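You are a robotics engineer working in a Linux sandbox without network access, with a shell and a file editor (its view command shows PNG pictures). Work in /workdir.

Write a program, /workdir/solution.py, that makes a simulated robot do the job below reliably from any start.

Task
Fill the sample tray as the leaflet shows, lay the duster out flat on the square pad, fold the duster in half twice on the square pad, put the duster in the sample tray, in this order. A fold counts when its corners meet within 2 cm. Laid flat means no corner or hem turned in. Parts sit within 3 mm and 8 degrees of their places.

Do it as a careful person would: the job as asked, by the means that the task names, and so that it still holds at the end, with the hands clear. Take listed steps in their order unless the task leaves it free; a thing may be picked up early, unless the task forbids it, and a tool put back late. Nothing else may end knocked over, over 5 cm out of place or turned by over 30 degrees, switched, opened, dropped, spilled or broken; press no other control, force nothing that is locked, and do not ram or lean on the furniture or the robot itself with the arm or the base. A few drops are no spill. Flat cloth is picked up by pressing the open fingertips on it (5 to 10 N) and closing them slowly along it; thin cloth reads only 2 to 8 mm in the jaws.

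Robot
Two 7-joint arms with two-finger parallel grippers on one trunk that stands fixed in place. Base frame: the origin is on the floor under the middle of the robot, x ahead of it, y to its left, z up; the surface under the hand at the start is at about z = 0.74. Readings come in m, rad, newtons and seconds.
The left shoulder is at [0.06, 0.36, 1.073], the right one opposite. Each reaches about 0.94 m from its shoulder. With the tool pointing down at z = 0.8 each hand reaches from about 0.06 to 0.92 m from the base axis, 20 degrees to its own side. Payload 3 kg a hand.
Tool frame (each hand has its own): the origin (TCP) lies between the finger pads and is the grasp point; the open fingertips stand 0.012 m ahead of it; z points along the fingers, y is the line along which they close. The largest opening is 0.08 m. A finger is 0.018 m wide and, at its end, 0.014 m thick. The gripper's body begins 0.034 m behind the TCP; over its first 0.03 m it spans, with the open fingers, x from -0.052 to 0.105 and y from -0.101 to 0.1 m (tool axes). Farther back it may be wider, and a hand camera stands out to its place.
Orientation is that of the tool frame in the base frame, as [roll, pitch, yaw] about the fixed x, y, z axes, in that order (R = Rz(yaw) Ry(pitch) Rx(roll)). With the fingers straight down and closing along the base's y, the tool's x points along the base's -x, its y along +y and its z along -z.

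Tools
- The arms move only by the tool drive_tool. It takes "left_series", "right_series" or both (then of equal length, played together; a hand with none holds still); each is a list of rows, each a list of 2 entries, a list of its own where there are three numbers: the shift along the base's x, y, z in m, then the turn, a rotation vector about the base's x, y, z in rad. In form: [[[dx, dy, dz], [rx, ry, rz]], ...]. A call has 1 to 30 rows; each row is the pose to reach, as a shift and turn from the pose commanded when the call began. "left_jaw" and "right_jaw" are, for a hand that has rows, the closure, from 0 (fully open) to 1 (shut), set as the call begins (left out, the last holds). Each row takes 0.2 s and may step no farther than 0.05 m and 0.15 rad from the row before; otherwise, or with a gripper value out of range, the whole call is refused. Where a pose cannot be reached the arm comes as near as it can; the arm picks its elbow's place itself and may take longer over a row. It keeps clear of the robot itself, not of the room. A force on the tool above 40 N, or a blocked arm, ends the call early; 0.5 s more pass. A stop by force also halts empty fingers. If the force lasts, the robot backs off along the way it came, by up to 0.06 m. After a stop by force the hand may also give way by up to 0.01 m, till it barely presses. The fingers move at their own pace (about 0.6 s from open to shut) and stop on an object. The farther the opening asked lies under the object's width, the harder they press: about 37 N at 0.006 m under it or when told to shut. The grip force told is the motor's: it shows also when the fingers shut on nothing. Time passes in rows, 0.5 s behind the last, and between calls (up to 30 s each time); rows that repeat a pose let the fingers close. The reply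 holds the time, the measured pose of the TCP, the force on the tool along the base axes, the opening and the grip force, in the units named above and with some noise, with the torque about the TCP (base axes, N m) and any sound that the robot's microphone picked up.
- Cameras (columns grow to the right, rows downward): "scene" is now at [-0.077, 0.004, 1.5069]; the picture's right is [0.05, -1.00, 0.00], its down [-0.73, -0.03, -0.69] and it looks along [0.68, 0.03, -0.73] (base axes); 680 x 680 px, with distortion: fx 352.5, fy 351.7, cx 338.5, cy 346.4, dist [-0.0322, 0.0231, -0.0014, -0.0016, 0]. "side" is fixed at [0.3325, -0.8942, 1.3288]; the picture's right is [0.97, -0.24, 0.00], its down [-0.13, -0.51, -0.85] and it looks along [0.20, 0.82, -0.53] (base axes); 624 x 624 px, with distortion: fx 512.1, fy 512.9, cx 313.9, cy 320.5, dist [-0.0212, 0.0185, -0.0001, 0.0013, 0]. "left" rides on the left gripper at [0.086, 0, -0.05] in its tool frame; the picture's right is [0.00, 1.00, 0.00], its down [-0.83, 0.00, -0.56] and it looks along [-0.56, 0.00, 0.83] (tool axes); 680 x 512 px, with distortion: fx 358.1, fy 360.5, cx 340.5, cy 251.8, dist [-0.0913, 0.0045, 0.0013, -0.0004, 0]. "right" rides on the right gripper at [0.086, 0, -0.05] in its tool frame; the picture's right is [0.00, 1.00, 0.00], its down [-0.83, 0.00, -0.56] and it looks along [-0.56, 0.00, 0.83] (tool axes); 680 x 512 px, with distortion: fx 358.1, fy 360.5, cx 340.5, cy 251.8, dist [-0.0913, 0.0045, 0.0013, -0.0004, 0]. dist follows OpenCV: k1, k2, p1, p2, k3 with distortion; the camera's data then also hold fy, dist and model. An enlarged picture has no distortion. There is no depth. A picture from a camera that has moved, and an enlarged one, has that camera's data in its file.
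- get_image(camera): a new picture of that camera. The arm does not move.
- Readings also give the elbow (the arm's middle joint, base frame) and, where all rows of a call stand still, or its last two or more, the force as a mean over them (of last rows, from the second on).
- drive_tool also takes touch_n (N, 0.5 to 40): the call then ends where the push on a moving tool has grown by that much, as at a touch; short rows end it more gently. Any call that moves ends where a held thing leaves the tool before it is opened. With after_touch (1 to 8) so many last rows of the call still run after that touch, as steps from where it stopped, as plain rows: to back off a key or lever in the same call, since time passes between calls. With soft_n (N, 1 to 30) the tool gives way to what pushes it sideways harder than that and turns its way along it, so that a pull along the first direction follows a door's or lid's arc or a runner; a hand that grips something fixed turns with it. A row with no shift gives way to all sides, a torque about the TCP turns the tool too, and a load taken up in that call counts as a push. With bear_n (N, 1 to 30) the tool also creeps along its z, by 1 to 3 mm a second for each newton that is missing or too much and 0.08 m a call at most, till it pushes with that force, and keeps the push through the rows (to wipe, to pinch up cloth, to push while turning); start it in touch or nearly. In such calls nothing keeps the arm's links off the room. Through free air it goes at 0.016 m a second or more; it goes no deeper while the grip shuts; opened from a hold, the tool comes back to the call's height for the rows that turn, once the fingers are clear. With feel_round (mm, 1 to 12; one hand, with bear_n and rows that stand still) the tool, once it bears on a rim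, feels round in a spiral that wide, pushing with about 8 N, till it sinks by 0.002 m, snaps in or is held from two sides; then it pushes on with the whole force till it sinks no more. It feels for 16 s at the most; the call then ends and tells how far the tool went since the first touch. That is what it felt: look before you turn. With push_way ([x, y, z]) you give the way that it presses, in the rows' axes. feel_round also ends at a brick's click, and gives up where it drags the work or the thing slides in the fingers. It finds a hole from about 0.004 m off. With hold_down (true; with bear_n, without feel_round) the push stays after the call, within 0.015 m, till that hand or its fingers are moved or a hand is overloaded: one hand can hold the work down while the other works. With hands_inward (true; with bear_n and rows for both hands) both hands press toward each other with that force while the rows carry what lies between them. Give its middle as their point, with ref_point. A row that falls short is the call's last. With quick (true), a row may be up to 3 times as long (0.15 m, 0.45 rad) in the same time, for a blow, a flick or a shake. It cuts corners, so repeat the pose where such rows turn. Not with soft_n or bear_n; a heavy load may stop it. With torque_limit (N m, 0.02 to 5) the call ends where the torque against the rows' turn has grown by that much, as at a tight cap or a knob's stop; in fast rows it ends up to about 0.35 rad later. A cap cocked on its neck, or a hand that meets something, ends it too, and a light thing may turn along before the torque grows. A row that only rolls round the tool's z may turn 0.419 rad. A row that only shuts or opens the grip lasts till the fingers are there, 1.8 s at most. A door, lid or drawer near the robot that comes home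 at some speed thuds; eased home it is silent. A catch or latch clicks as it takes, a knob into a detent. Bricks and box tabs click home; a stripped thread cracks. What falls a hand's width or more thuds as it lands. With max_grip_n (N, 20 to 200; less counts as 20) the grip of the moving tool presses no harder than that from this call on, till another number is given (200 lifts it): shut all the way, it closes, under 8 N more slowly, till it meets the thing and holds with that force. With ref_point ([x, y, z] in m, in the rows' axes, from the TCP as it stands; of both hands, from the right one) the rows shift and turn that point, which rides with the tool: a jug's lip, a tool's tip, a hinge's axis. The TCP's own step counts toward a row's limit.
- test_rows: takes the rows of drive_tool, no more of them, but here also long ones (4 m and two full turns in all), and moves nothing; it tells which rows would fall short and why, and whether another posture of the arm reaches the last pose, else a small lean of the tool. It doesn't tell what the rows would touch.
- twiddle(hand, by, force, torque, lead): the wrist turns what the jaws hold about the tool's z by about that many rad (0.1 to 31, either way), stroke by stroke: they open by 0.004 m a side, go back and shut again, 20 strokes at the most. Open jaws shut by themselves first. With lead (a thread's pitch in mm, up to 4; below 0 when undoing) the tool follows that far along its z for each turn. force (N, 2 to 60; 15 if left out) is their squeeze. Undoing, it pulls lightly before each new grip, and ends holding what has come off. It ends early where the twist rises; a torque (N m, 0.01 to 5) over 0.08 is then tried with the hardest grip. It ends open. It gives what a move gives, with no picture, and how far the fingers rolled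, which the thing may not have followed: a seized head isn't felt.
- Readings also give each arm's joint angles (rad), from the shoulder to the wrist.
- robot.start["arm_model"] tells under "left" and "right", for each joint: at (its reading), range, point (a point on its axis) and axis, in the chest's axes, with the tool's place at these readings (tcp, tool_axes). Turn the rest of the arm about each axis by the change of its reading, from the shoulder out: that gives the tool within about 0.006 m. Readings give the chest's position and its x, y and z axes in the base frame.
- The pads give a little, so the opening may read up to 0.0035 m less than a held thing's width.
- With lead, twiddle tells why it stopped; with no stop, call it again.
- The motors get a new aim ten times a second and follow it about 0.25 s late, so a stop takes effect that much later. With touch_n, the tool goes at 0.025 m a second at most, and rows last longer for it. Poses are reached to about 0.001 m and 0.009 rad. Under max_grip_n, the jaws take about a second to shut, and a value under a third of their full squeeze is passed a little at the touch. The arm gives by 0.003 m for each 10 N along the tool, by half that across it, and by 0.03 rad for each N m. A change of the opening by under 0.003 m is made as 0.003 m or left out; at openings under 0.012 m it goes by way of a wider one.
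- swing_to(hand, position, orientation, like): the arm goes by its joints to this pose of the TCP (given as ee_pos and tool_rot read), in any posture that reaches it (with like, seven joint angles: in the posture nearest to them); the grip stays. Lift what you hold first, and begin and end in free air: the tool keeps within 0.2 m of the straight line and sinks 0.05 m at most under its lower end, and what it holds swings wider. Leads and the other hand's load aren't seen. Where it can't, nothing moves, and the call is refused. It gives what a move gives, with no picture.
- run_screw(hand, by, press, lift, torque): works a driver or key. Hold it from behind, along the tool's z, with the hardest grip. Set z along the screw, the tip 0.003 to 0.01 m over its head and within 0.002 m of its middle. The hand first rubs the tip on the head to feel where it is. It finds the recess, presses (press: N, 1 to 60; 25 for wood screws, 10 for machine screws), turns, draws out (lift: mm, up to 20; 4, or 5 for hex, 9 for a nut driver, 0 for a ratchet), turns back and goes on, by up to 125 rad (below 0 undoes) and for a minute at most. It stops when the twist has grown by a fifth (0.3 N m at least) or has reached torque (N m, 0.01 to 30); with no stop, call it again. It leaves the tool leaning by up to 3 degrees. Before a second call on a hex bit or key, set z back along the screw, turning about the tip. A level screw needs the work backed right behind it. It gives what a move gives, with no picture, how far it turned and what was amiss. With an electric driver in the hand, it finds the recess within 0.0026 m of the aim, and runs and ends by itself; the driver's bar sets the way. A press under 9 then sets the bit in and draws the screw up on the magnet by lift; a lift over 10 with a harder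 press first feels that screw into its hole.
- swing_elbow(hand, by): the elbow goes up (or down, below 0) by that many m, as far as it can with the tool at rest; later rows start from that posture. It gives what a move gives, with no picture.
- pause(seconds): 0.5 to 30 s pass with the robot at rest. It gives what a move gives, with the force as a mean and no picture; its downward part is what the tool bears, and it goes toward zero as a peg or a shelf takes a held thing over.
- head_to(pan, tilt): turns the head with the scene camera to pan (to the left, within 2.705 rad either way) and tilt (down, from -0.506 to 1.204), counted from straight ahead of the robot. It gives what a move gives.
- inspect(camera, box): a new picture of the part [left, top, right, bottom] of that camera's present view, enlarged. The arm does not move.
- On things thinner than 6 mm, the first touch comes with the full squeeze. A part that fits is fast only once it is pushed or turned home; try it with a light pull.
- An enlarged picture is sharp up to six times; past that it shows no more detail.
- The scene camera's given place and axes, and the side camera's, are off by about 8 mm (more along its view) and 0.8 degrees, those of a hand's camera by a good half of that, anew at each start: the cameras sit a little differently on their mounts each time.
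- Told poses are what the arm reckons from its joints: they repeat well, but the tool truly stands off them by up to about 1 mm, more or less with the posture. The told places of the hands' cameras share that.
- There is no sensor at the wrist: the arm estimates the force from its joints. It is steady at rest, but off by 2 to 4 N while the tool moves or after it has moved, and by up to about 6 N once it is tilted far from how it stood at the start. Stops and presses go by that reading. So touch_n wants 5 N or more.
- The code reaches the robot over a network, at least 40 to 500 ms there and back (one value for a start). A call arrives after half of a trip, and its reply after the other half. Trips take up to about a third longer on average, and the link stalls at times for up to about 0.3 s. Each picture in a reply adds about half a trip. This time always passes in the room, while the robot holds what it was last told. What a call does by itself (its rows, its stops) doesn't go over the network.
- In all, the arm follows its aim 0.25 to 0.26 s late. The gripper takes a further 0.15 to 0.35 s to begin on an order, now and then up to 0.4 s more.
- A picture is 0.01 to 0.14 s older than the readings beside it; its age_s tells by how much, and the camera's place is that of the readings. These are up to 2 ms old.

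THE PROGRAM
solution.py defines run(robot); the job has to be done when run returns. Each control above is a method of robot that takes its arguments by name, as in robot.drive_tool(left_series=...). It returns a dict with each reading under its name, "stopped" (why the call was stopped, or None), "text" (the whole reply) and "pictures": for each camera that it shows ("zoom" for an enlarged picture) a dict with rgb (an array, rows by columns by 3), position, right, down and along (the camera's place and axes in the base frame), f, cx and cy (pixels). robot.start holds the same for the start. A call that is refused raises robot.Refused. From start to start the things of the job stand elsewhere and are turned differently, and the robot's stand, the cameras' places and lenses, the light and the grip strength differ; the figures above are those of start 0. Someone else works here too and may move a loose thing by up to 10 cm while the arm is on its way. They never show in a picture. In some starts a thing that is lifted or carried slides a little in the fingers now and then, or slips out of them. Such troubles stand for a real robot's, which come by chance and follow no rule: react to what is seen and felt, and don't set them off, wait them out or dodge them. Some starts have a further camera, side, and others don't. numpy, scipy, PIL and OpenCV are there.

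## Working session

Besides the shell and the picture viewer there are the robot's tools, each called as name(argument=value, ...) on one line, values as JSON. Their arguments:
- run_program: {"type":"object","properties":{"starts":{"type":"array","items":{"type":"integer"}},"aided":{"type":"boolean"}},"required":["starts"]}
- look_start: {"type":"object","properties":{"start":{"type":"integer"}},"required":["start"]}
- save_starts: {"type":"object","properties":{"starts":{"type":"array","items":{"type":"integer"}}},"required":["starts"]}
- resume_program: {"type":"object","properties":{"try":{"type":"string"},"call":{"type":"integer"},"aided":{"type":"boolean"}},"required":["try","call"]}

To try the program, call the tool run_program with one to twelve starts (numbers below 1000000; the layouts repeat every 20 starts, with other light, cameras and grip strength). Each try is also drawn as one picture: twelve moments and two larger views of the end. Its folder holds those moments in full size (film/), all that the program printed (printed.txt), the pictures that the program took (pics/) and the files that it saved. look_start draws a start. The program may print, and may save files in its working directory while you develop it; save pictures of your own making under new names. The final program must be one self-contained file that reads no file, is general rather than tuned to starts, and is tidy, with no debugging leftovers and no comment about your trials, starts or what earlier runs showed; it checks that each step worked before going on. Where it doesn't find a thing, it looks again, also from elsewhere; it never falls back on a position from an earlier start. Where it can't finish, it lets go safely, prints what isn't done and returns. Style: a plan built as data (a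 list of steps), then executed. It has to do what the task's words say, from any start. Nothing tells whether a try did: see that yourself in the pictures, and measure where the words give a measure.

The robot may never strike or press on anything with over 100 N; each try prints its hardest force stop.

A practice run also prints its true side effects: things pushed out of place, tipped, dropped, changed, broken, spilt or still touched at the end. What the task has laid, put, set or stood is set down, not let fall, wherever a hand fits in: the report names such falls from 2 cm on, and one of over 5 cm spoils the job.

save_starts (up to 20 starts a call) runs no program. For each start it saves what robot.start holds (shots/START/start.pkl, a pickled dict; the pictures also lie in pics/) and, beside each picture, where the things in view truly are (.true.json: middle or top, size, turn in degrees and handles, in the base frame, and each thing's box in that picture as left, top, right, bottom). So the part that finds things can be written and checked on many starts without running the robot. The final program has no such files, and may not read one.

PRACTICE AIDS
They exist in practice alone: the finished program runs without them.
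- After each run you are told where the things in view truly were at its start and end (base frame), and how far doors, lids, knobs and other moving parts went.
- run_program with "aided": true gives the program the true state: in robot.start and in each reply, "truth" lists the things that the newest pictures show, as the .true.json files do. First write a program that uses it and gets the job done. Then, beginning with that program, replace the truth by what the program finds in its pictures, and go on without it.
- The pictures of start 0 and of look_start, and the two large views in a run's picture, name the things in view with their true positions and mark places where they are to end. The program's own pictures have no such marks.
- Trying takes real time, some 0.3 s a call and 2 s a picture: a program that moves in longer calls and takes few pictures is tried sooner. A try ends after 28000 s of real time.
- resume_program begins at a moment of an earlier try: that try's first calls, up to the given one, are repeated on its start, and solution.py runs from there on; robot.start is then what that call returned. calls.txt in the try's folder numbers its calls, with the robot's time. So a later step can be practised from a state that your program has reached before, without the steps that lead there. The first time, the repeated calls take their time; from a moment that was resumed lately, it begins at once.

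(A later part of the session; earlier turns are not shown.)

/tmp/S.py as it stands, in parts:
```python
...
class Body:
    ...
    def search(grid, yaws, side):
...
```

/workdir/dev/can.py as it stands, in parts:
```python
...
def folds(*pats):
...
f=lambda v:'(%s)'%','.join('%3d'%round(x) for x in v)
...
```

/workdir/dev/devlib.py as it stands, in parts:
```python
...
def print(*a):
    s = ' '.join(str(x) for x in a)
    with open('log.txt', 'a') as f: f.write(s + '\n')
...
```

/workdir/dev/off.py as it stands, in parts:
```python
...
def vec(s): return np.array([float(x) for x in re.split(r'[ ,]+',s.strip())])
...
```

```bash
cd /workdir/dev; cat ../src/*.py > /tmp/S.py; cat off.py; cat zs.py; cat zz.py; ls ../runs 2>/dev/null | tail -3; ls .. ; python can.py '068*' 
```

```text
import sys,re,glob,pickle,os; sys.path.insert(0,'/tmp')
from S import *
np.set_printoptions(precision=2,suppress=True,linewidth=200)
P={p.name:p for p in PARTS}
def vec(s): return np.array([float(x) for x in re.split(r'[ ,]+',s.strip())])
def pic(d,n):
    p=pickle.load(open(f'{d}/p{n:03d}.pkl','rb')); p['rgb']=cv2.imdecode(p['rgb'],1); return p
def true(p,part):
    return next((t for t in p['truth'] if t['name']==part.name.replace('copper','brown').replace(' ',' sample ')),None)
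def num(l): return int(re.search(r'\[(\d+)\]',l).group(1))
def setup(d):
    L=open(d+'/log.txt').read().split('\n'); f='/tmp/cal_'+os.path.basename(d)
    if not os.path.exists(f):
        ps=[pic(d,num(l)) for l in L if "get_image {'camera': 'right'}" in l][:4]
        t=next(t for t in ps[0]['truth'] if t['name']=='sample tray' and 'centre' in t); fr=np.array([*t['centre'][:2],0.])
        pickle.dump(calibrate([(p,m) for p in ps for m in [see_rings(View(p),fr)] if len(m)>=4],fr,RING_Z),open(f,'wb'))
    return (L,*pickle.load(open(f,'rb')))
def dirs(*pats): return [d for p in pats for d in sorted(glob.glob('/workdir/runs/'+p))]
# zs.py stage(1,2,3) cols px globs: raw corner zooms with true corners
from off import *
def camerr(d):
    l=next(l for l in open(d+'/log.txt') if l.startswith('frames')); return {h:vec(re.search(h+r"': array\(\[([^\]]*)\]",l).group(1)) for h in HANDS}
def zooms(d,stage):
    st=0
    for l in open(d+'/log.txt'):
        if l.startswith('STEP'): st=2 if 'half again' in l else 1 if 'in half' in l else 3
        if l.startswith('  ZOOM') and st==stage: yield int(l.split()[1])
if __name__=='__main__':
    stage,cols,px=map(int,sys.argv[1:4]); ims=[]
    for d in dirs(*sys.argv[4:]):
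        for n in zooms(d,stage):
            p=pic(d,n); v=View(p,camerr(d)[p['cam']]); c=np.array(next(t for t in p['truth'] if t['name']=='duster')['own_corners'])
            im=np.ascontiguousarray(p['rgb'][...,::-1])
            for q in c:
                a=v.project(q); cv2.circle(im,tuple(int(x) for x in a),5,(255,0,0),2); cv2.putText(im,'%d'%round((q[2]-.74)*1000),(int(a[0])+8,int(a[1])),0,.8,(255,0,0),2)
            h,w=im.shape[:2]; im=cv2.resize(im[:,(w-h)//2:(w+h)//2],(px,px),interpolation=cv2.INTER_AREA); cv2.putText(im,d[-2:]+':%d'%n,(3,14),0,.5,(0,0,0),1); ims.append(im)
    ims+=[ims[0]*0]*(-len(ims)%cols); cv2.imwrite('../view/a.png',np.vstack([np.hstack(ims[i:i+cols]) for i in range(0,len(ims),cols)]))
# zz.py cols px globs: all scene zooms and the last look of runs
from off import *
cols,px=int(sys.argv[1]),int(sys.argv[2]); out=[]
for d in dirs(*sys.argv[3:]):
    L=open(d+'/log.txt').read().split('\n'); N=[num(l) for l in L if ' inspect ' in l][-cols+1:]+[num(l) for l in L if l.startswith('  SHAPE')][-1:]
    for n in N:
        p=pic(d,n); im=p['rgb'][...,::-1]; h,w=im.shape[:2]; s=min(h,w); im=cv2.resize(im[(h-s)//2:(h+s)//2,(w-s)//2:(w+s)//2],(px,px),interpolation=cv2.INTER_AREA); cv2.putText(im,d[-12:]+':%d'%n,(3,14),0,.4,(0,255,255),1); out.append(im)
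    out+=[out[0]*0]*(-len(out)%cols)
cv2.imwrite('../view/a.png',np.vstack([np.hstack(out[i:i+cols]) for i in range(0,len(out),cols)]))
068_start131
068_start134
068_start136
dev
pics
runs
shots
solution.py
src
start0
view
first: top-bottom right, left | z | bottom moved | past
068:120 ( -9, 15) ( -4, 12) z ( 17,  4, 13, 11) was (  3,  4, 13,  3) mv (  1,  0) (  2,  0) [9. 7.] 12 
068:120 (-11, 11) ( -2,  3) z ( 17,  5, 17, 16) was (  3,  8, 16,  3) mv (  0,  0) (  1, -1) [ 9. 10.] 5 
068:121 (  7, 26) ( -7, -1) z (  4,  3, 12, 15) was (  8,  3, 13,  3) mv (  0,  0) (  0,  1) [36.  8.] 10 X
068:121 ( -8,  0) (  0,  3) z (  9,  3,  3, 20) was (  8,  3,  3, 15) mv (  1,  0) ( -2,  1) [10.  3.] 9 
068:122 (  9,  9) ( 18, -3) z (  9,  6,  4, 11) was (  7, 13, 12,  7) mv ( -8, -5) (  4,  1) [31. 21.] 19 X
068:122 ( -5, 18) (-11,  3) z ( 17,  5,  3,  8) was (  3,  7,  3, 12) mv ( -1,  1) (  5,  1) [10. 24.] 11 
068:123 (  8,  5) (-12,-10) z (  5,  8,  8, 11) was ( 18, 18, 11, 12) mv ( -1, -8) ( 19,  1) [25. 11.] 19 X
068:123 ( 17, -1) ( -7,  6) z (  3, 11,  7,  7) was ( 15, 11,  8,  7) mv (  4, -3) (  0, -2) [26.  9.] 14 
068:125 (  3,  4) (-15,  5) z ( 12,  3,  3, 13) was ( 10,  3,  3,  3) mv (  0, -3) (  2, -1) [ 4. 10.] 7 
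068:126 (  0,  5) ( -6,  2) z ( 14,  3,  3,  5) was (  4,  3,  3,  4) mv ( -4, -2) ( 12, -1) [ 4. 22.] 14 X
068:126 ( -1,  1) (  4, -1) z ( 20, 12,  3, 21) was (  3, 12,  3, 12) mv (  2,  4) ( 44,  3) [26. 17.] 55 X
068:127 (-10,  3) ( -6,  6) z (  7,  5, 11,  4) was ( 13,  8, 15, 13) mv (  3, -1) (  7,  0) [10.  4.] 6 
068:129 (  2,  6) ( -5,  4) z (  8,  3,  3,  8) was (  7,  3,  3,  7) mv ( -2, -1) (  0,  1) [24.  8.] 6 
068:130 ( 13,  7) (  0,  2) z ( 16,  4,  6,  8) was (  4,  9, 16, 12) mv ( -6, -6) (  1, -2) [23. 16.] 13 
068:131 ( -7,  4) ( 11,  4) z ( 15,  4, 10,  7) was (  3,  5, 12, 10) mv ( -1,  0) (  6,  2) [11.  2.] 16 X
068:134 (  6,  5) (  8, -3) z ( 16, 10,  3,  4) was (  9, 14,  6,  4) mv (  2,  5) ( -1,  5) [ 3. 20.] 12 
068:136 ( -5,  6) (-11,  4) z ( 14,  3, 11,  3) was (  3,  3, 13, 10) mv ( -2, -3) (  2,  1) [11. 12.] 5 
second/stow: offsets from the bottom ply (FL): NL, NR, FR(top)
068:120 2 ( -9, 12) (-13, 11) ( -5, 25) z (  6,  3,  5, 19) h25 [-1.] 21 X
068:120 2 ( -4,  3) (-20, -1) (  2, -4) z ( 13, 10, 10, 20) h22 [5.] 6 
068:120 4 ( -5,  2) (-22,-18) (  1,-13) z ( 18, 15, 12, 19) h28   
068:121 2 ( 10,  2) (  3,  4) ( 13, -2) z (  3, 13, 16, 21) h13 [5.] 6 
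068:121 4 ( -2, -4) (-13, -8) ( -4,-11) z (  8, 13, 17, 20) h15   
068:122 2 (-13,  5) (-14,-11) ( -5,  1) z (  3,  6,  8, 16) h18 [-4.] 6 
068:122 4 (-17,  1) (-12,-24) ( -5,-13) z (  6,  9, 10, 17) h27   
068:125 2 (-11,  4) ( -9,  2) (-21,-10) z (  3, 10, 12, 29) h23 [5.] 4 
068:125 4 ( -8,  0) ( -8, -3) (-15,-18) z (  6, 13, 14, 31) h23   
068:127 2 ( -7,  6) (-12, 10) (  1,  0) z (  9,  4, 14, 19) h16 [16.] 6 
068:127 4 ( -7, -1) (-20,  0) ( -4, -9) z ( 13, 10, 18, 19) h20   
068:129 2 ( -3,  3) (  4,  4) (  5, -2) z (  3,  4, 10, 20) h9 [5.] 10 
068:129 4 (  1, -4) (  9, -2) ( 12,-10) z (  7,  9, 12, 23) h16   
068:130 2 ( -1,  3) ( -3,  4) (-14,  0) z (  3,  5,  9, 16) h14 [5.] 6 
068:130 4 ( -4, -1) ( -8, -4) (-12,-11) z (  9, 10, 12, 18) h16   
068:134 2 (  8, -1) (  5,  1) (  2, -3) z (  3,  3,  7,  9) h8 [9.] 4 
068:134 4 (  5,  1) (  3,  1) ( 11,-10) z (  7,  8, 13, 10) h15   
068:136 2 (-14,  6) ( -6,  2) (  0,-10) z (  8,  3,  6, 20) h21 [6.] 8 
068:136 4 (-14,  3) ( -7, -1) (  0,-12) z ( 10,  6,  9, 20) h21   
```

```bash
cd /workdir/dev; python zs.py 1 6 260 '068*'
```

```text
(no output)
```

View /workdir/view/a.png

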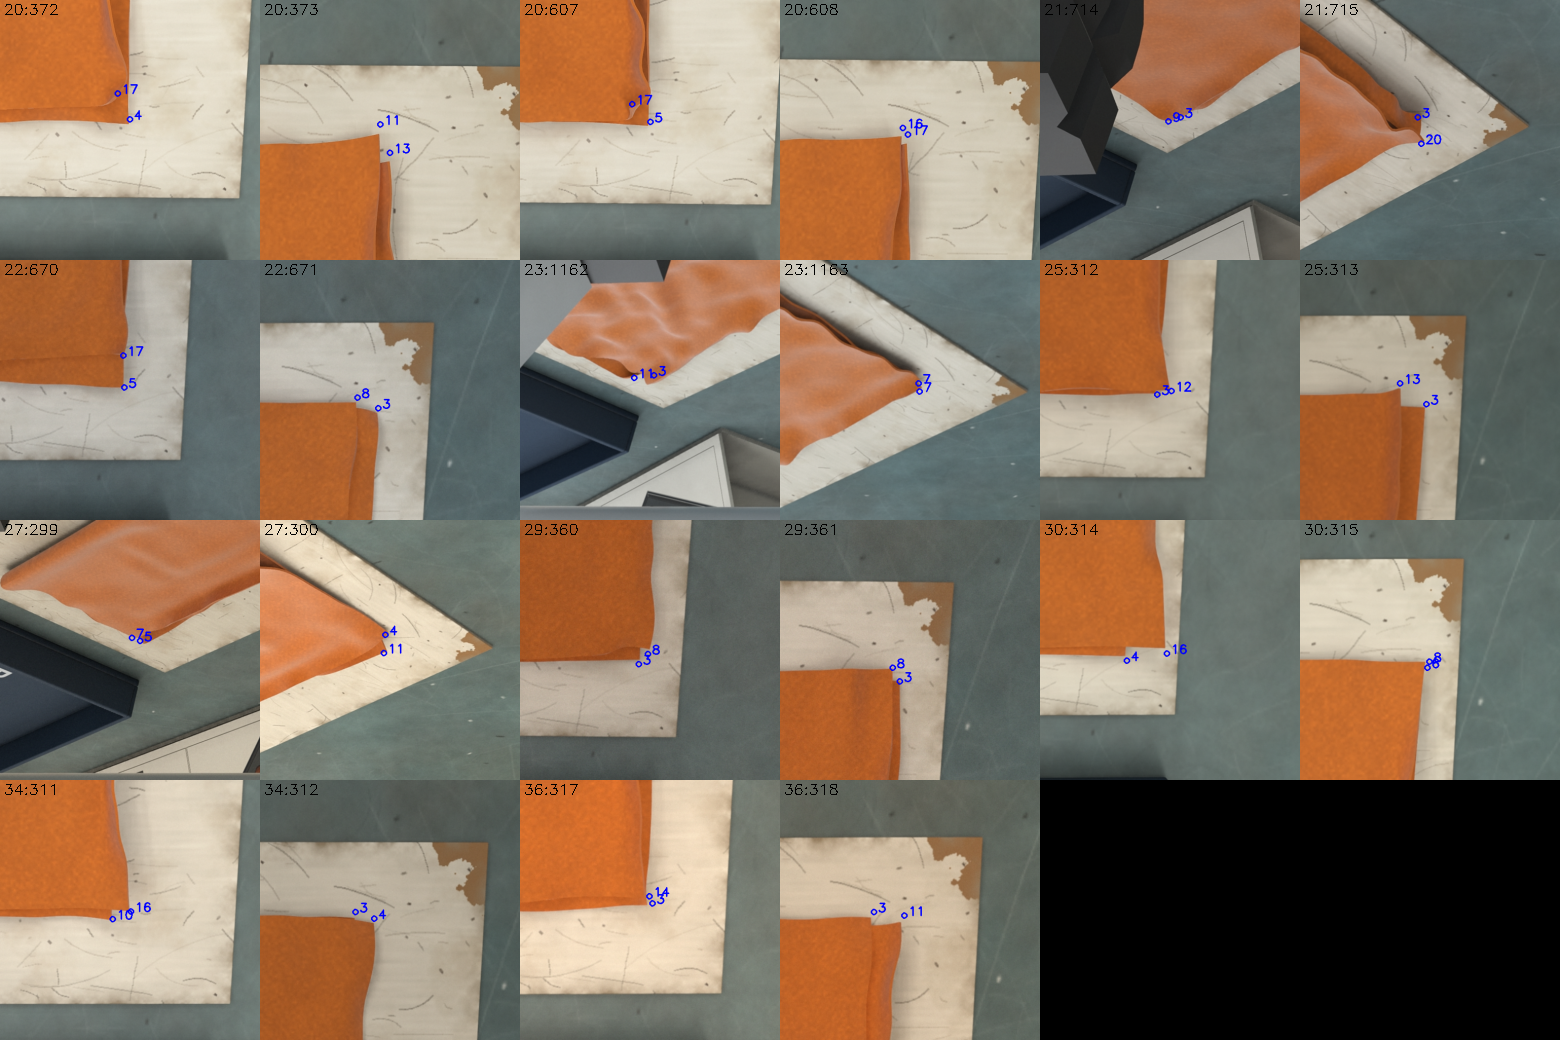

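```bash
cd /workdir/dev; cat > stg.py <<'E'
from can import *
from zs import camerr
R=[]
for o in folds(*sys.argv[1:]):
    if o['kind']!=1 or 'open' not in o or 'held' not in o: continue
    b=o['before']; seg=o['seg']; i=[k for k,l in enumerate(seg) if 'TRUE held' in l][0]
    for k,(hand,top,bot) in enumerate((('R',0,1),('L',3,2))):
        held=vec(re.search(hand+r'x\d+ \[([^\]]*)\]',seg[i-1])[1])*1000; op=float(re.search(hand+r'x\d+ .*? o=([\d.]+)',seg[i-1])[1])*1000
        print(o['name'],hand,'p%3.0f'%o['past'][k],'flap %2.0f'%(b[bot,0]-held[0]),'o%.1f'%op,'z0 %2.0f'%b[top,2],*[f(np.r_[o[s][top,:2]-o[s][bot,:2],o[s][top,2]]) for s in ('held','opened','swept','open')],'mv',*['%3.0f'%(o[s][bot,0]-b[bot,0]) for s in ('held','swept','open')])
        R.append(np.r_[[o[s][top,:2]-o[s][bot,:2] for s in ('held','opened','swept','open')]].ravel())
R=np.array(R); print(R.mean(0),R.std(0)); 
for a in range(3): d=R[:,6:]-R[:,2*a:2*a+2]; print(a,d.mean(0),d.std(0))
E
python stg.py '064*' '068*'
```

```text
064:100 R p 12 flap 28 o2.7 z0  3 (-40,  7,  6) ( -5,  9, 26) ( -1,  8, 23) (  0,  8, 20) mv  -1   2   4
064:100 L p 13 flap 19 o3.1 z0  6 (-20, -3, 29) (-12, -3, 28) (  8, -2, 10) (  7, -3, 12) mv   0   9   9
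064:102 R p 32 flap 36 o2.9 z0  4 (-62, 34, 35) (-54, 36, 40) (-12,  4,  9) (-11,  4,  9) mv   5   5   5
064:102 L p  8 flap 23 o9.0 z0 13 ( -7,  1, 25) ( -3,  0, 20) ( -4,  3,  8) ( -6,  3,  6) mv  -2   2   4
064:102 R p 35 flap 31 o1.9 z0 16 (-24, 10, 36) (-11, 11, 24) ( -5,  7,  6) ( -2,  7,  6) mv  -2  -1  -1
064:102 L p 11 flap 27 o1.9 z0  5 (-22, -3, 44) ( -7,  4, 17) ( -7,  5,  9) ( -8,  7,  8) mv  -2  -1  -1
064:103 R p 14 flap 26 o2.8 z0  3 (-50, 21, 38) (-28, 15, 41) (  2,  8, 19) (  1,  7, 18) mv   0  -1   0
064:103 L p 13 flap 30 o2.8 z0  3 (-53, -3, 23) (-26,  3, 32) ( -5,  7, 17) ( -8,  6, 18) mv   0  18  18
064:104 R p  3 flap 23 o2.6 z0  8 (-40, 22, 37) (-19, 12, 34) (  2,  8, 11) (  1,  8, 12) mv   1   2   2
064:104 L p  2 flap 26 o2.9 z0  9 (-37,  0, 33) ( -6, -1, 30) (  5,  2,  4) (  5,  2,  7) mv  -2  -2  -2
064:104 R p 12 flap 25 o2.9 z0  3 (-54, 18, 28) (-17, 11, 32) ( -4,  6, 19) ( -5,  5, 19) mv   0   0   0
064:104 L p  9 flap 25 o2.6 z0 10 (-43, -2, 29) ( -5,  0, 14) (  1,  0,  9) (  0,  1,  8) mv   0  14  15
064:105 R p125 flap 34 o1.9 z0 12 (-42,  5, 36) (-18, -2, 33) ( -3, -4, 13) ( -2, -2, 11) mv  -1   1   3
064:105 L p 11 flap 22 o2.7 z0  5 (-40, -2, 25) ( -4, -3, 16) ( -2, -2, 12) ( -3, -1, 12) mv   2   4   3
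064:107 R p 14 flap 27 o2.4 z0 11 (-39,  8, 18) ( -1,  9, 17) (  1,  6,  5) (  1,  5,  9) mv  -1  -2  -1
064:107 L p  7 flap 24 o2.1 z0 11 (-26, -9, 37) ( -3, -4,  6) ( -2,  1,  5) ( -2,  2,  5) mv  -1   0   0
064:108 R p 12 flap 22 o8.3 z0  3 (-61, 40, 15) (-57, 47, 10) (-47, 49, 14) (-49, 49, 11) mv   0   0  -1
064:108 L p  9 flap 27 o2.8 z0 10 (-35,-12, 42) ( -6, -1, 20) ( -4,  5, 11) ( -4,  5, 10) mv   1   1   1
064:109 R p 27 flap 33 o2.7 z0  3 (-46,  6, 28) (-40, 10, 38) (  8,  5, 11) (  7,  5, 14) mv   0   0   0
064:109 L p 20 flap 22 o2.5 z0  7 (-49, -6, 32) ( -8,  6, 13) ( -6,  6,  6) ( -7,  6,  7) mv   1   2   2
064:111 R p 16 flap 28 o2.8 z0  8 (-49, 13, 30) ( -9,  8, 17) ( -1,  7,  7) ( -3,  8, 12) mv   1   7   7
064:111 L p  5 flap 23 o2.2 z0 12 (-18,  5, 38) ( -8,  4, 18) ( -8,  6,  6) ( -8,  7,  4) mv   0   2   2
064:112 R p 65 flap 35 o2.0 z0  5 (-55, 39, 39) (-43, 24, 38) ( -6,  9, 15) ( -3,  9,  8) mv   1   0   1
064:112 L p  9 flap 23 o2.2 z0  6 (-50, -4, 22) ( -6, 11, 18) ( -4, 12, 10) ( -4, 12, 12) mv  -1  -1  -1
064:114 R p-133 flap 16 o2.7 z0  3 (-22,  5, 13) ( -6,  9, 21) (  1,  7, 21) ( -4,  6, 22) mv  -2   6   5
064:114 L p 21 flap 32 o2.4 z0 15 (-19,-16, 17) (-17,-12, 13) (-18, -8,  6) (-13, -8,  8) mv   2  14  14
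064:117 R p-96 flap  6 o2.5 z0  7 (-25,  6, 28) (  1,  3, 29) ( 11,  1,  8) ( 11,  2, 10) mv  -1   2   2
064:117 L p 10 flap 29 o2.9 z0  3 (-47,  0, 20) (-28,  4, 29) ( -1,  5, 13) ( -1,  5, 13) mv   0   2   1
068:120 R p  9 flap 26 o2.8 z0  3 (-41, 16,  8) (-23, 16, 23) ( -7, 15, 15) ( -9, 15, 17) mv   0   1   1
068:120 L p  7 flap 25 o2.5 z0  3 (-44,  5, 20) (-27,  8, 27) ( -4, 11, 11) ( -4, 12, 11) mv   0   3   2
068:120 R p  9 flap 24 o2.5 z0  3 (-32, 10,  8) (-18, 11, 17) ( -5, 13, 15) (-11, 11, 17) mv  -1  -1   0
068:120 L p 10 flap 22 o2.2 z0  3 (-45,  0, 21) ( -6,  2, 21) ( -3,  4, 14) ( -2,  3, 16) mv   0   4   1
068:121 R p 36 flap 36 o2.5 z0  8 (-11, 38, 30) (  0, 38, 20) (  6, 26,  3) (  7, 26,  4) mv  -2  -2   0
068:121 L p  8 flap 22 o2.5 z0  3 (-38, -6, 20) (-16, -2, 17) ( -7, -3, 14) ( -7, -1, 15) mv   0   3   0
068:121 R p 10 flap 28 o2.2 z0  8 (-50,  8, 24) ( -7,  1, 15) ( -7, -1, 13) ( -8,  0,  9) mv  -1  -1   1
068:121 L p  3 flap 18 o2.0 z0 15 ( -9,  2, 35) ( -3,  3, 22) ( -2,  5, 19) (  0,  3, 20) mv  -1  -1  -2
068:122 R p 31 flap 33 o2.4 z0  7 (-32, 16, 34) (-13, 11, 32) (  9,  9,  6) (  9,  9,  9) mv  -9  -8  -8
068:122 L p 21 flap 27 o2.8 z0  7 (-44,  2, 21) (-19,  1, 33) ( 19, -2,  5) ( 18, -3, 11) mv  -1   4   4
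068:122 R p 10 flap 28 o6.4 z0  3 (-40, 14, 21) (-28, 23, 32) ( -1, 19, 14) ( -5, 18, 17) mv  -1  -1  -1
068:122 L p 24 flap 31 o2.4 z0 12 (-33, -1, 37) (-11,  0, 14) (-10,  2,  8) (-11,  3,  8) mv   3   5   5
068:123 R p 25 flap 33 o2.2 z0 18 (-35,  2, 41) ( -1, -2, 26) (  8,  4,  5) (  8,  5,  5) mv  -3  -1  -1
068:123 L p 11 flap 31 o2.8 z0 12 (-44, -8, 33) (-30,-18, 36) (-12,-11, 10) (-12,-10, 11) mv   7  19  19
068:123 R p 26 flap 24 o2.2 z0 15 ( -4, 16, 32) (  5,  9, 18) ( 19, -2,  3) ( 17, -1,  3) mv  -1   3   4
068:123 L p  9 flap 27 o2.2 z0  7 (-51,-12, 34) ( -9,  4, 11) ( -6,  5,  8) ( -7,  6,  7) mv  -1   0   0
068:125 R p  4 flap 26 o2.8 z0 10 (-36,  6, 27) (-23,  9, 34) (  2,  6, 18) (  3,  4, 12) mv  -4  -2   0
068:125 L p 10 flap 28 o2.8 z0  3 (-49, -1, 23) (-19,  4, 15) (-12,  4, 13) (-15,  5, 13) mv   1   1   2
068:126 R p  4 flap 23 o2.6 z0  4 (-25,  7, 25) ( -7,  8, 18) ( -1,  7, 15) (  0,  5, 14) mv  -3  -3  -4
068:126 L p 22 flap 30 o2.9 z0  4 (-31,-25, 31) (-23,-14, 20) ( -6,  3,  4) ( -6,  2,  5) mv   7  13  12
068:126 R p 26 flap 36 o2.9 z0  3 (-40, -4, 13) (-38,  0, 28) (  3,  1, 19) ( -1,  1, 20) mv  -1   1   2
068:126 L p 17 flap 26 o2.3 z0 12 (-42,-12, 42) (-25, -4, 32) (  1, -5, 23) (  4, -1, 21) mv   5  43  44
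068:127 R p 10 flap 31 o2.5 z0 13 (-43,  7, 30) ( -8,  5, 13) ( -8,  3,  9) (-10,  3,  7) mv   0   1   3
068:127 L p  4 flap 24 o6.5 z0 13 (-22, -1, 35) ( -8,  1, 22) ( -5,  6,  5) ( -6,  6,  4) mv   0   7   7
068:129 R p 24 flap 32 o2.7 z0  7 (-53, 24, 26) (-11, 10, 27) (  3,  7,  8) (  2,  6,  8) mv  -3  -3  -2
068:129 L p  8 flap 28 o2.7 z0  7 (-54, -4, 29) (-19,  4, 33) ( -3,  4, 10) ( -5,  4,  8) mv  -2  -1   0
068:130 R p 23 flap 35 o2.6 z0  4 (-44, 13, 22) (-32,  7, 35) ( 15,  7, 16) ( 13,  7, 16) mv  -6  -6  -6
068:130 L p 16 flap 28 o2.6 z0 12 (-39,  4, 35) (-13, -3, 37) (  0,  1,  7) (  0,  2,  8) mv  -2   1   1
068:131 R p 11 flap 27 o2.7 z0  3 (-50, 14, 18) (-21,  6, 29) ( -6,  5, 15) ( -7,  4, 15) mv  -1  -1  -1
068:131 L p  2 flap 25 o2.7 z0 10 (-38,  9, 31) (-11,  6, 24) ( 10,  4,  3) ( 11,  4,  7) mv   0   6   6
068:134 R p  3 flap 23 o2.4 z0  9 (-31,  2, 20) (-19, 10, 37) (  7,  6, 14) (  6,  5, 16) mv  -4   2   2
068:134 L p 20 flap 30 o2.8 z0  4 (-37,-13, 38) (-16, -5, 32) (  9, -3,  4) (  8, -3,  4) mv  -1  -1  -1
068:136 R p 11 flap 30 o2.4 z0  3 (-48, 16, 17) (-13,  7, 22) ( -6,  6, 17) ( -5,  6, 14) mv  -2  -2  -2
068:136 L p 12 flap 26 o1.8 z0 10 (-22,  3, 26) (-11,  2,  9) (-13,  4,  3) (-11,  4,  3) mv  -1   3   2
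[-37.61   5.27 -15.63   5.94  -1.84   5.18  -2.35   5.24] [13.14 12.81 12.64 10.72  9.38  8.04  9.42  7.8 ]
0 [35.26 -0.03] [13.76 10.18]
1 [13.27 -0.69] [12.64  6.22]
2 [-0.52  0.06] [1.86 1.08]
```

```bash
cd /workdir/dev; python dec.py '064*' '068*' | sort -t'|' -k2.4,2.7n | awk '{print}' | cut -c1-140; python can.py '064*' | sed -n '/second/,$p'
```

```text
064:108 R past   12 flap  23 o 8.3 | e -50 wb 129 wt 79 w 130 mv  -1 heldmv   0 len 260 in  48 bite 10 side 131 sum 208
068:125 L past   10 flap  29 o 2.8 | e -15 wb 134 wt 119 w 132 mv   2 heldmv   1 len 265 in  -5 bite 10 side 131 sum 254
064:114 L past   21 flap  32 o 2.4 | e -13 wb 124 wt 110 w 121 mv  14 heldmv   2 len 260 in   8 bite 9 side 116 sum 234
068:123 L past   11 flap  32 o 2.8 | e -12 wb 134 wt 122 w 129 mv  19 heldmv   7 len 256 in   9 bite 3 side 122 sum 256
064:102 R past   32 flap  36 o 2.9 | e -11 wb 134 wt 123 w 130 mv   5 heldmv   5 len 263 in   4 bite 13 side 130 sum 256
068:120 R past    9 flap  25 o 2.5 | e -11 wb 132 wt 121 w 130 mv   0 heldmv  -1 len 262 in  11 bite 11 side 130 sum 253
068:122 L past   24 flap  31 o 2.4 | e -11 wb 131 wt 120 w 129 mv   5 heldmv   3 len 261 in  -3 bite 10 side 127 sum 250
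068:136 L past   12 flap  26 o 1.8 | e -11 wb 134 wt 123 w 132 mv   2 heldmv  -1 len 259 in  -4 bite 10 side 135 sum 257
068:120 R past    9 flap  28 o 2.8 | e -10 wb 132 wt 123 w 129 mv   1 heldmv   0 len 263 in  15 bite 9 side 129 sum 255
068:127 R past   10 flap  32 o 2.5 | e -10 wb 133 wt 123 w 131 mv   3 heldmv   0 len 261 in   3 bite 10 side 130 sum 256
064:102 L past   11 flap  27 o 1.9 | e  -8 wb 131 wt 123 w 130 mv  -1 heldmv  -2 len 265 in  -7 bite 11 side 130 sum 254
064:103 L past   13 flap  29 o 2.8 | e  -8 wb 135 wt 126 w 131 mv  18 heldmv  -0 len 266 in  -6 bite 13 side 131 sum 261
064:111 L past    5 flap  23 o 2.2 | e  -8 wb 132 wt 124 w 133 mv   2 heldmv   0 len 259 in  -7 bite 11 side 133 sum 256
068:121 R past   10 flap  26 o 2.2 | e  -8 wb 132 wt 124 w 131 mv   1 heldmv  -1 len 263 in   0 bite 14 side 130 sum 257
064:109 L past   20 flap  23 o 2.5 | e  -7 wb 127 wt 120 w 128 mv   2 heldmv   1 len 259 in  -6 bite 12 side 124 sum 247
068:121 L past    8 flap  22 o 2.5 | e  -7 wb 129 wt 122 w 131 mv   0 heldmv   0 len 260 in   1 bite 9 side 131 sum 251
068:123 L past    9 flap  28 o 2.2 | e  -7 wb 133 wt 126 w 131 mv  -0 heldmv  -1 len 267 in  -6 bite 13 side 124 sum 260
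068:131 R past   11 flap  28 o 2.7 | e  -7 wb 130 wt 123 w 129 mv  -1 heldmv  -1 len 262 in   4 bite 9 side 130 sum 253
064:102 L past    8 flap  23 o 9.0 | e  -6 wb 130 wt 124 w 132 mv   4 heldmv  -2 len 257 in  -3 bite 14 side 131 sum 254
068:126 L past   22 flap  31 o 2.9 | e  -6 wb 135 wt 129 w 133 mv  12 heldmv   7 len 265 in  -2 bite 10 side 132 sum 263
068:127 L past    4 flap  23 o 6.5 | e  -6 wb 131 wt 125 w 130 mv   7 heldmv   0 len 256 in  -6 bite 11 side 131 sum 255
064:104 R past   12 flap  25 o 2.9 | e  -5 wb 130 wt 125 w 128 mv   0 heldmv   0 len 262 in   5 bite 13 side 130 sum 255
068:122 R past   10 flap  28 o 6.4 | e  -5 wb 131 wt 126 w 130 mv  -1 heldmv  -1 len 264 in  18 bite 12 side 130 sum 257
068:129 L past    8 flap  28 o 2.7 | e  -5 wb 131 wt 126 w 132 mv   0 heldmv  -2 len 263 in  -4 bite 13 side 131 sum 258
068:136 R past   11 flap  29 o 2.4 | e  -5 wb 135 wt 130 w 132 mv  -2 heldmv  -2 len 266 in   6 bite 11 side 131 sum 265
064:108 L past    9 flap  26 o 2.8 | e  -4 wb 131 wt 127 w 131 mv   1 heldmv   1 len 260 in  -5 bite 12 side 131 sum 259
064:112 L past    9 flap  22 o 2.2 | e  -4 wb 125 wt 121 w 133 mv  -1 heldmv  -1 len 254 in -12 bite 11 side 121 sum 246
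064:114 R past -133 flap  15 o 2.7 | e  -4 wb 124 wt 120 w 128 mv   5 heldmv  -2 len 258 in   6 bite 9 side 124 sum 244
068:120 L past    7 flap  23 o 2.5 | e  -4 wb 126 wt 121 w 129 mv   2 heldmv   0 len 256 in -12 bite 17 side 126 sum 247
064:105 L past   11 flap  22 o 2.7 | e  -3 wb 129 wt 126 w 132 mv   3 heldmv   2 len 258 in   1 bite 10 side 131 sum 255
064:111 R past   16 flap  29 o 2.8 | e  -3 wb 134 wt 131 w 134 mv   7 heldmv   1 len 265 in   8 bite 13 side 134 sum 265
064:112 R past   65 flap  36 o 2.0 | e  -3 wb 133 wt 130 w 131 mv   1 heldmv   1 len 265 in   9 bite 11 side 131 sum 264
064:102 R past   35 flap  31 o 1.9 | e  -2 wb 131 wt 129 w 130 mv  -1 heldmv  -2 len 258 in   7 bite 6 side 130 sum 260
064:105 R past  125 flap  34 o 1.9 | e  -2 wb 131 wt 129 w 132 mv   3 heldmv  -1 len 256 in  -2 bite 9 side 131 sum 260
064:107 L past    7 flap  23 o 2.1 | e  -2 wb 132 wt 130 w 132 mv   0 heldmv  -1 len 264 in  -2 bite 11 side 132 sum 262
064:117 L past   10 flap  25 o 2.9 | e  -2 wb 127 wt 125 w 128 mv   1 heldmv  -0 len 259 in  -5 bite 11 side 128 sum 252
068:120 L past   10 flap  22 o 2.2 | e  -2 wb 126 wt 124 w 130 mv   1 heldmv   0 len 258 in  -3 bite 12 side 128 sum 249
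068:126 R past   26 flap  31 o 2.9 | e  -1 wb 85 wt 84 w 93 mv   2 heldmv  -1 len 259 in   1 bite 11 side 127 sum 168
064:104 L past    9 flap  25 o 2.6 | e  -0 wb 132 wt 132 w 130 mv  15 heldmv   0 len 260 in  -1 bite 10 side 130 sum 263
068:121 L past    3 flap  20 o 2.0 | e   0 wb 129 wt 129 w 132 mv  -2 heldmv  -1 len 258 in  -3 bite 10 side 134 sum 257
068:126 R past    4 flap  22 o 2.6 | e   0 wb 126 wt 126 w 130 mv  -4 heldmv  -3 len 261 in   5 bite 11 side 129 sum 253
068:130 L past   16 flap  28 o 2.6 | e  -0 wb 127 wt 126 w 124 mv   1 heldmv  -2 len 261 in  -2 bite 10 side 123 sum 253
064:100 R past   12 flap  24 o 2.7 | e   1 wb 127 wt 128 w 131 mv   4 heldmv  -1 len 262 in   8 bite 12 side 131 sum 256
064:103 R past   14 flap  27 o 2.8 | e   1 wb 127 wt 128 w 131 mv  -0 heldmv  -0 len 260 in   7 bite 10 side 132 sum 255
064:104 R past    3 flap  24 o 2.6 | e   1 wb 132 wt 132 w 132 mv   2 heldmv   1 len 262 in   8 bite 9 side 132 sum 264
064:107 R past   14 flap  27 o 2.4 | e   1 wb 132 wt 133 w 133 mv  -1 heldmv  -1 len 265 in   5 bite 11 side 134 sum 265
068:129 R past   24 flap  32 o 2.7 | e   2 wb 127 wt 129 w 132 mv  -2 heldmv  -3 len 263 in   6 bite 9 side 127 sum 256
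068:125 R past    4 flap  26 o 2.8 | e   3 wb 130 wt 133 w 130 mv  -0 heldmv  -4 len 261 in   4 bite 15 side 131 sum 262
068:126 L past   17 flap  31 o 2.3 | e   4 wb 120 wt 124 w 129 mv  44 heldmv   5 len 261 in   1 bite 10 side 123 sum 244
064:104 L past    2 flap  26 o 2.9 | e   5 wb 128 wt 133 w 132 mv  -2 heldmv  -2 len 265 in  -2 bite 14 side 133 sum 260
068:134 R past    3 flap  22 o 2.4 | e   6 wb 126 wt 132 w 133 mv   2 heldmv  -4 len 260 in   5 bite 11 side 131 sum 258
064:100 L past   13 flap  22 o 3.1 | e   7 wb 127 wt 133 w 132 mv   9 heldmv   0 len 257 in   4 bite 10 side 130 sum 260
064:109 R past   27 flap  32 o 2.7 | e   7 wb 125 wt 132 w 134 mv  -0 heldmv   0 len 266 in   5 bite 15 side 136 sum 256
068:121 R past   36 flap  35 o 2.5 | e   7 wb 119 wt 126 w 124 mv   0 heldmv  -2 len 266 in  26 bite 13 side 113 sum 245
068:123 R past   25 flap  31 o 2.2 | e   8 wb 121 wt 130 w 128 mv  -1 heldmv  -3 len 257 in   5 bite 10 side 129 sum 251
068:134 L past   20 flap  31 o 2.8 | e   8 wb 125 wt 133 w 132 mv  -1 heldmv  -1 len 267 in   3 bite 12 side 135 sum 259
068:122 R past   31 flap  33 o 2.4 | e   9 wb 119 wt 128 w 127 mv  -8 heldmv  -9 len 265 in   9 bite 14 side 124 sum 246
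064:117 R past  -96 flap  11 o 2.5 | e  11 wb 121 wt 132 w 129 mv   2 heldmv  -1 len 260 in   3 bite 12 side 132 sum 252
068:131 L past    2 flap  24 o 2.7 | e  11 wb 120 wt 131 w 126 mv   6 heldmv   0 len 259 in  -4 bite 14 side 129 sum 250
068:130 R past   23 flap  36 o 2.6 | e  13 wb 123 wt 136 w 137 mv  -6 heldmv  -6 len 268 in   7 bite 13 side 140 sum 259
068:123 R past   26 flap  22 o 2.2 | e  17 wb 110 wt 127 w 130 mv   4 heldmv  -1 len 246 in  -2 bite 8 side 128 sum 237
068:122 L past   21 flap  27 o 2.8 | e  18 wb 120 wt 138 w 129 mv   4 heldmv  -1 len 260 in   3 bite 14 side 132 sum 258
second/stow: offsets from the bottom ply (FL): NL, NR, FR(top)
064:100 2 (  4, -3) (  9,  3) (  7,  0) z (  6,  6,  6, 13) h9 [-93.] 10 
064:100 4 (  2,  0) (  6,  1) ( 10,-10) z (  8, 10, 11, 16) h14   
064:102 2 ( -7,  2) (-15, 11) ( -6, 12) z (  8,  5,  6,  8) h19 [-28.] 9 
064:102 4 ( -5,  1) (-21, 14) ( -8, 10) z ( 10,  9, 10, 14) h25   
064:103 2 ( -3,  5) ( -2, 19) ( -4, 16) z (  3,  6,  7, 18) h19 [-28.] 13 
064:103 4 (  1,  5) (  2, 19) ( 26,-29) z (  6,  7,  7, 15) h54   
064:103 4 ( 13,  8) (-43, 37) (-24,  2) z (  3,  4,  3, 14) h63   
064:103 4 ( 23,  0) (-46, 19) (-21,-11) z (  6,  6, 15, 30) h72   
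064:104 2 (  4,  1) (  3,  0) (  3, -1) z (  3,  5, 12, 15) h4 [5.] 7 
064:104 4 ( -1,  6) (  1,  3) ( 23,-21) z (  6,  8, 14,  6) h36   
064:104 2 (  1,  3) ( -3,  7) (  4, -1) z (  3,  3,  8, 15) h11 [-1.] 8 
064:104 4 ( 17,  1) ( 48, -3) ( 54,-21) z (  6, 14,  6,  6) h58   
064:105 2 ( -4, -1) ( -3, 16) ( -5,  2) z ( 11, 10, 15, 14) h17 [-56.] 13 
064:107 2 ( -2,  3) ( -5, 22) ( -3, 13) z (  3,  3, 10, 20) h23 [-23.] 16 
064:107 4 ( 22,  8) ( 52, 21) ( 60,  2) z (  6,  6,  7, 14) h60   
064:107 4 ( 12, 12) ( 36, 54) ( 48, 31) z (  6,  3,  5,  7) h65   
064:107 4 ( 11, 12) ( 50, 38) ( 63,  0) z ( 12,  7,  7,  6) h63   
064:108 2 ( -4,  8) (-49,-27) ( -1,  5) z (  7,  5,  6, 10) h58 [-2.] 6 
064:108 4 ( -2,  3) (-47,-32) (  2,  0) z ( 10, 11,  9, 15) h59   
064:109 2 ( -7,  6) ( -2,  1) (-12, -3) z (  7,  6,  8, 23) h12 [-2.] 5 
064:109 4 ( 44, -8) ( 63,-28) ( 70,-50) z (  6,  6,  6, 14) h86   
064:111 2 ( -8,  8) (-15, 10) (-15, 13) z (  3,  3, 13, 17) h20 [-12.] 10 
064:111 4 ( 21, -3) ( 19, -6) ( 28,-19) z (  6,  9, 21, 15) h34   
064:112 2 ( -7, 14) (-12, 27) ( -8, 27) z ( 14,  6,  9, 11) h30 [-49.] 14 
064:112 4 ( 47,-12) ( 45, -9) ( 62,-33) z ( 13,  6,  9,  6) h70   
064:114 2 (-13,-10) ( -1, 14) ( -5, 12) z (  3,  5,  6, 21) h27 [-49.] 37 
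064:117 2 ( -1,  5) (  1, 24) ( -7, 20) z (  4,  5,  7,  8) h24 [-78.] 16 
064:117 4 ( -1,  6) (  0, 26) ( -5, -1) z (  6,  8, 10, 13) h27   
064:117 4 (-36,-38) ( -9, 39) ( -7,-24) z (  9,  3,  3,  6) h82   
```

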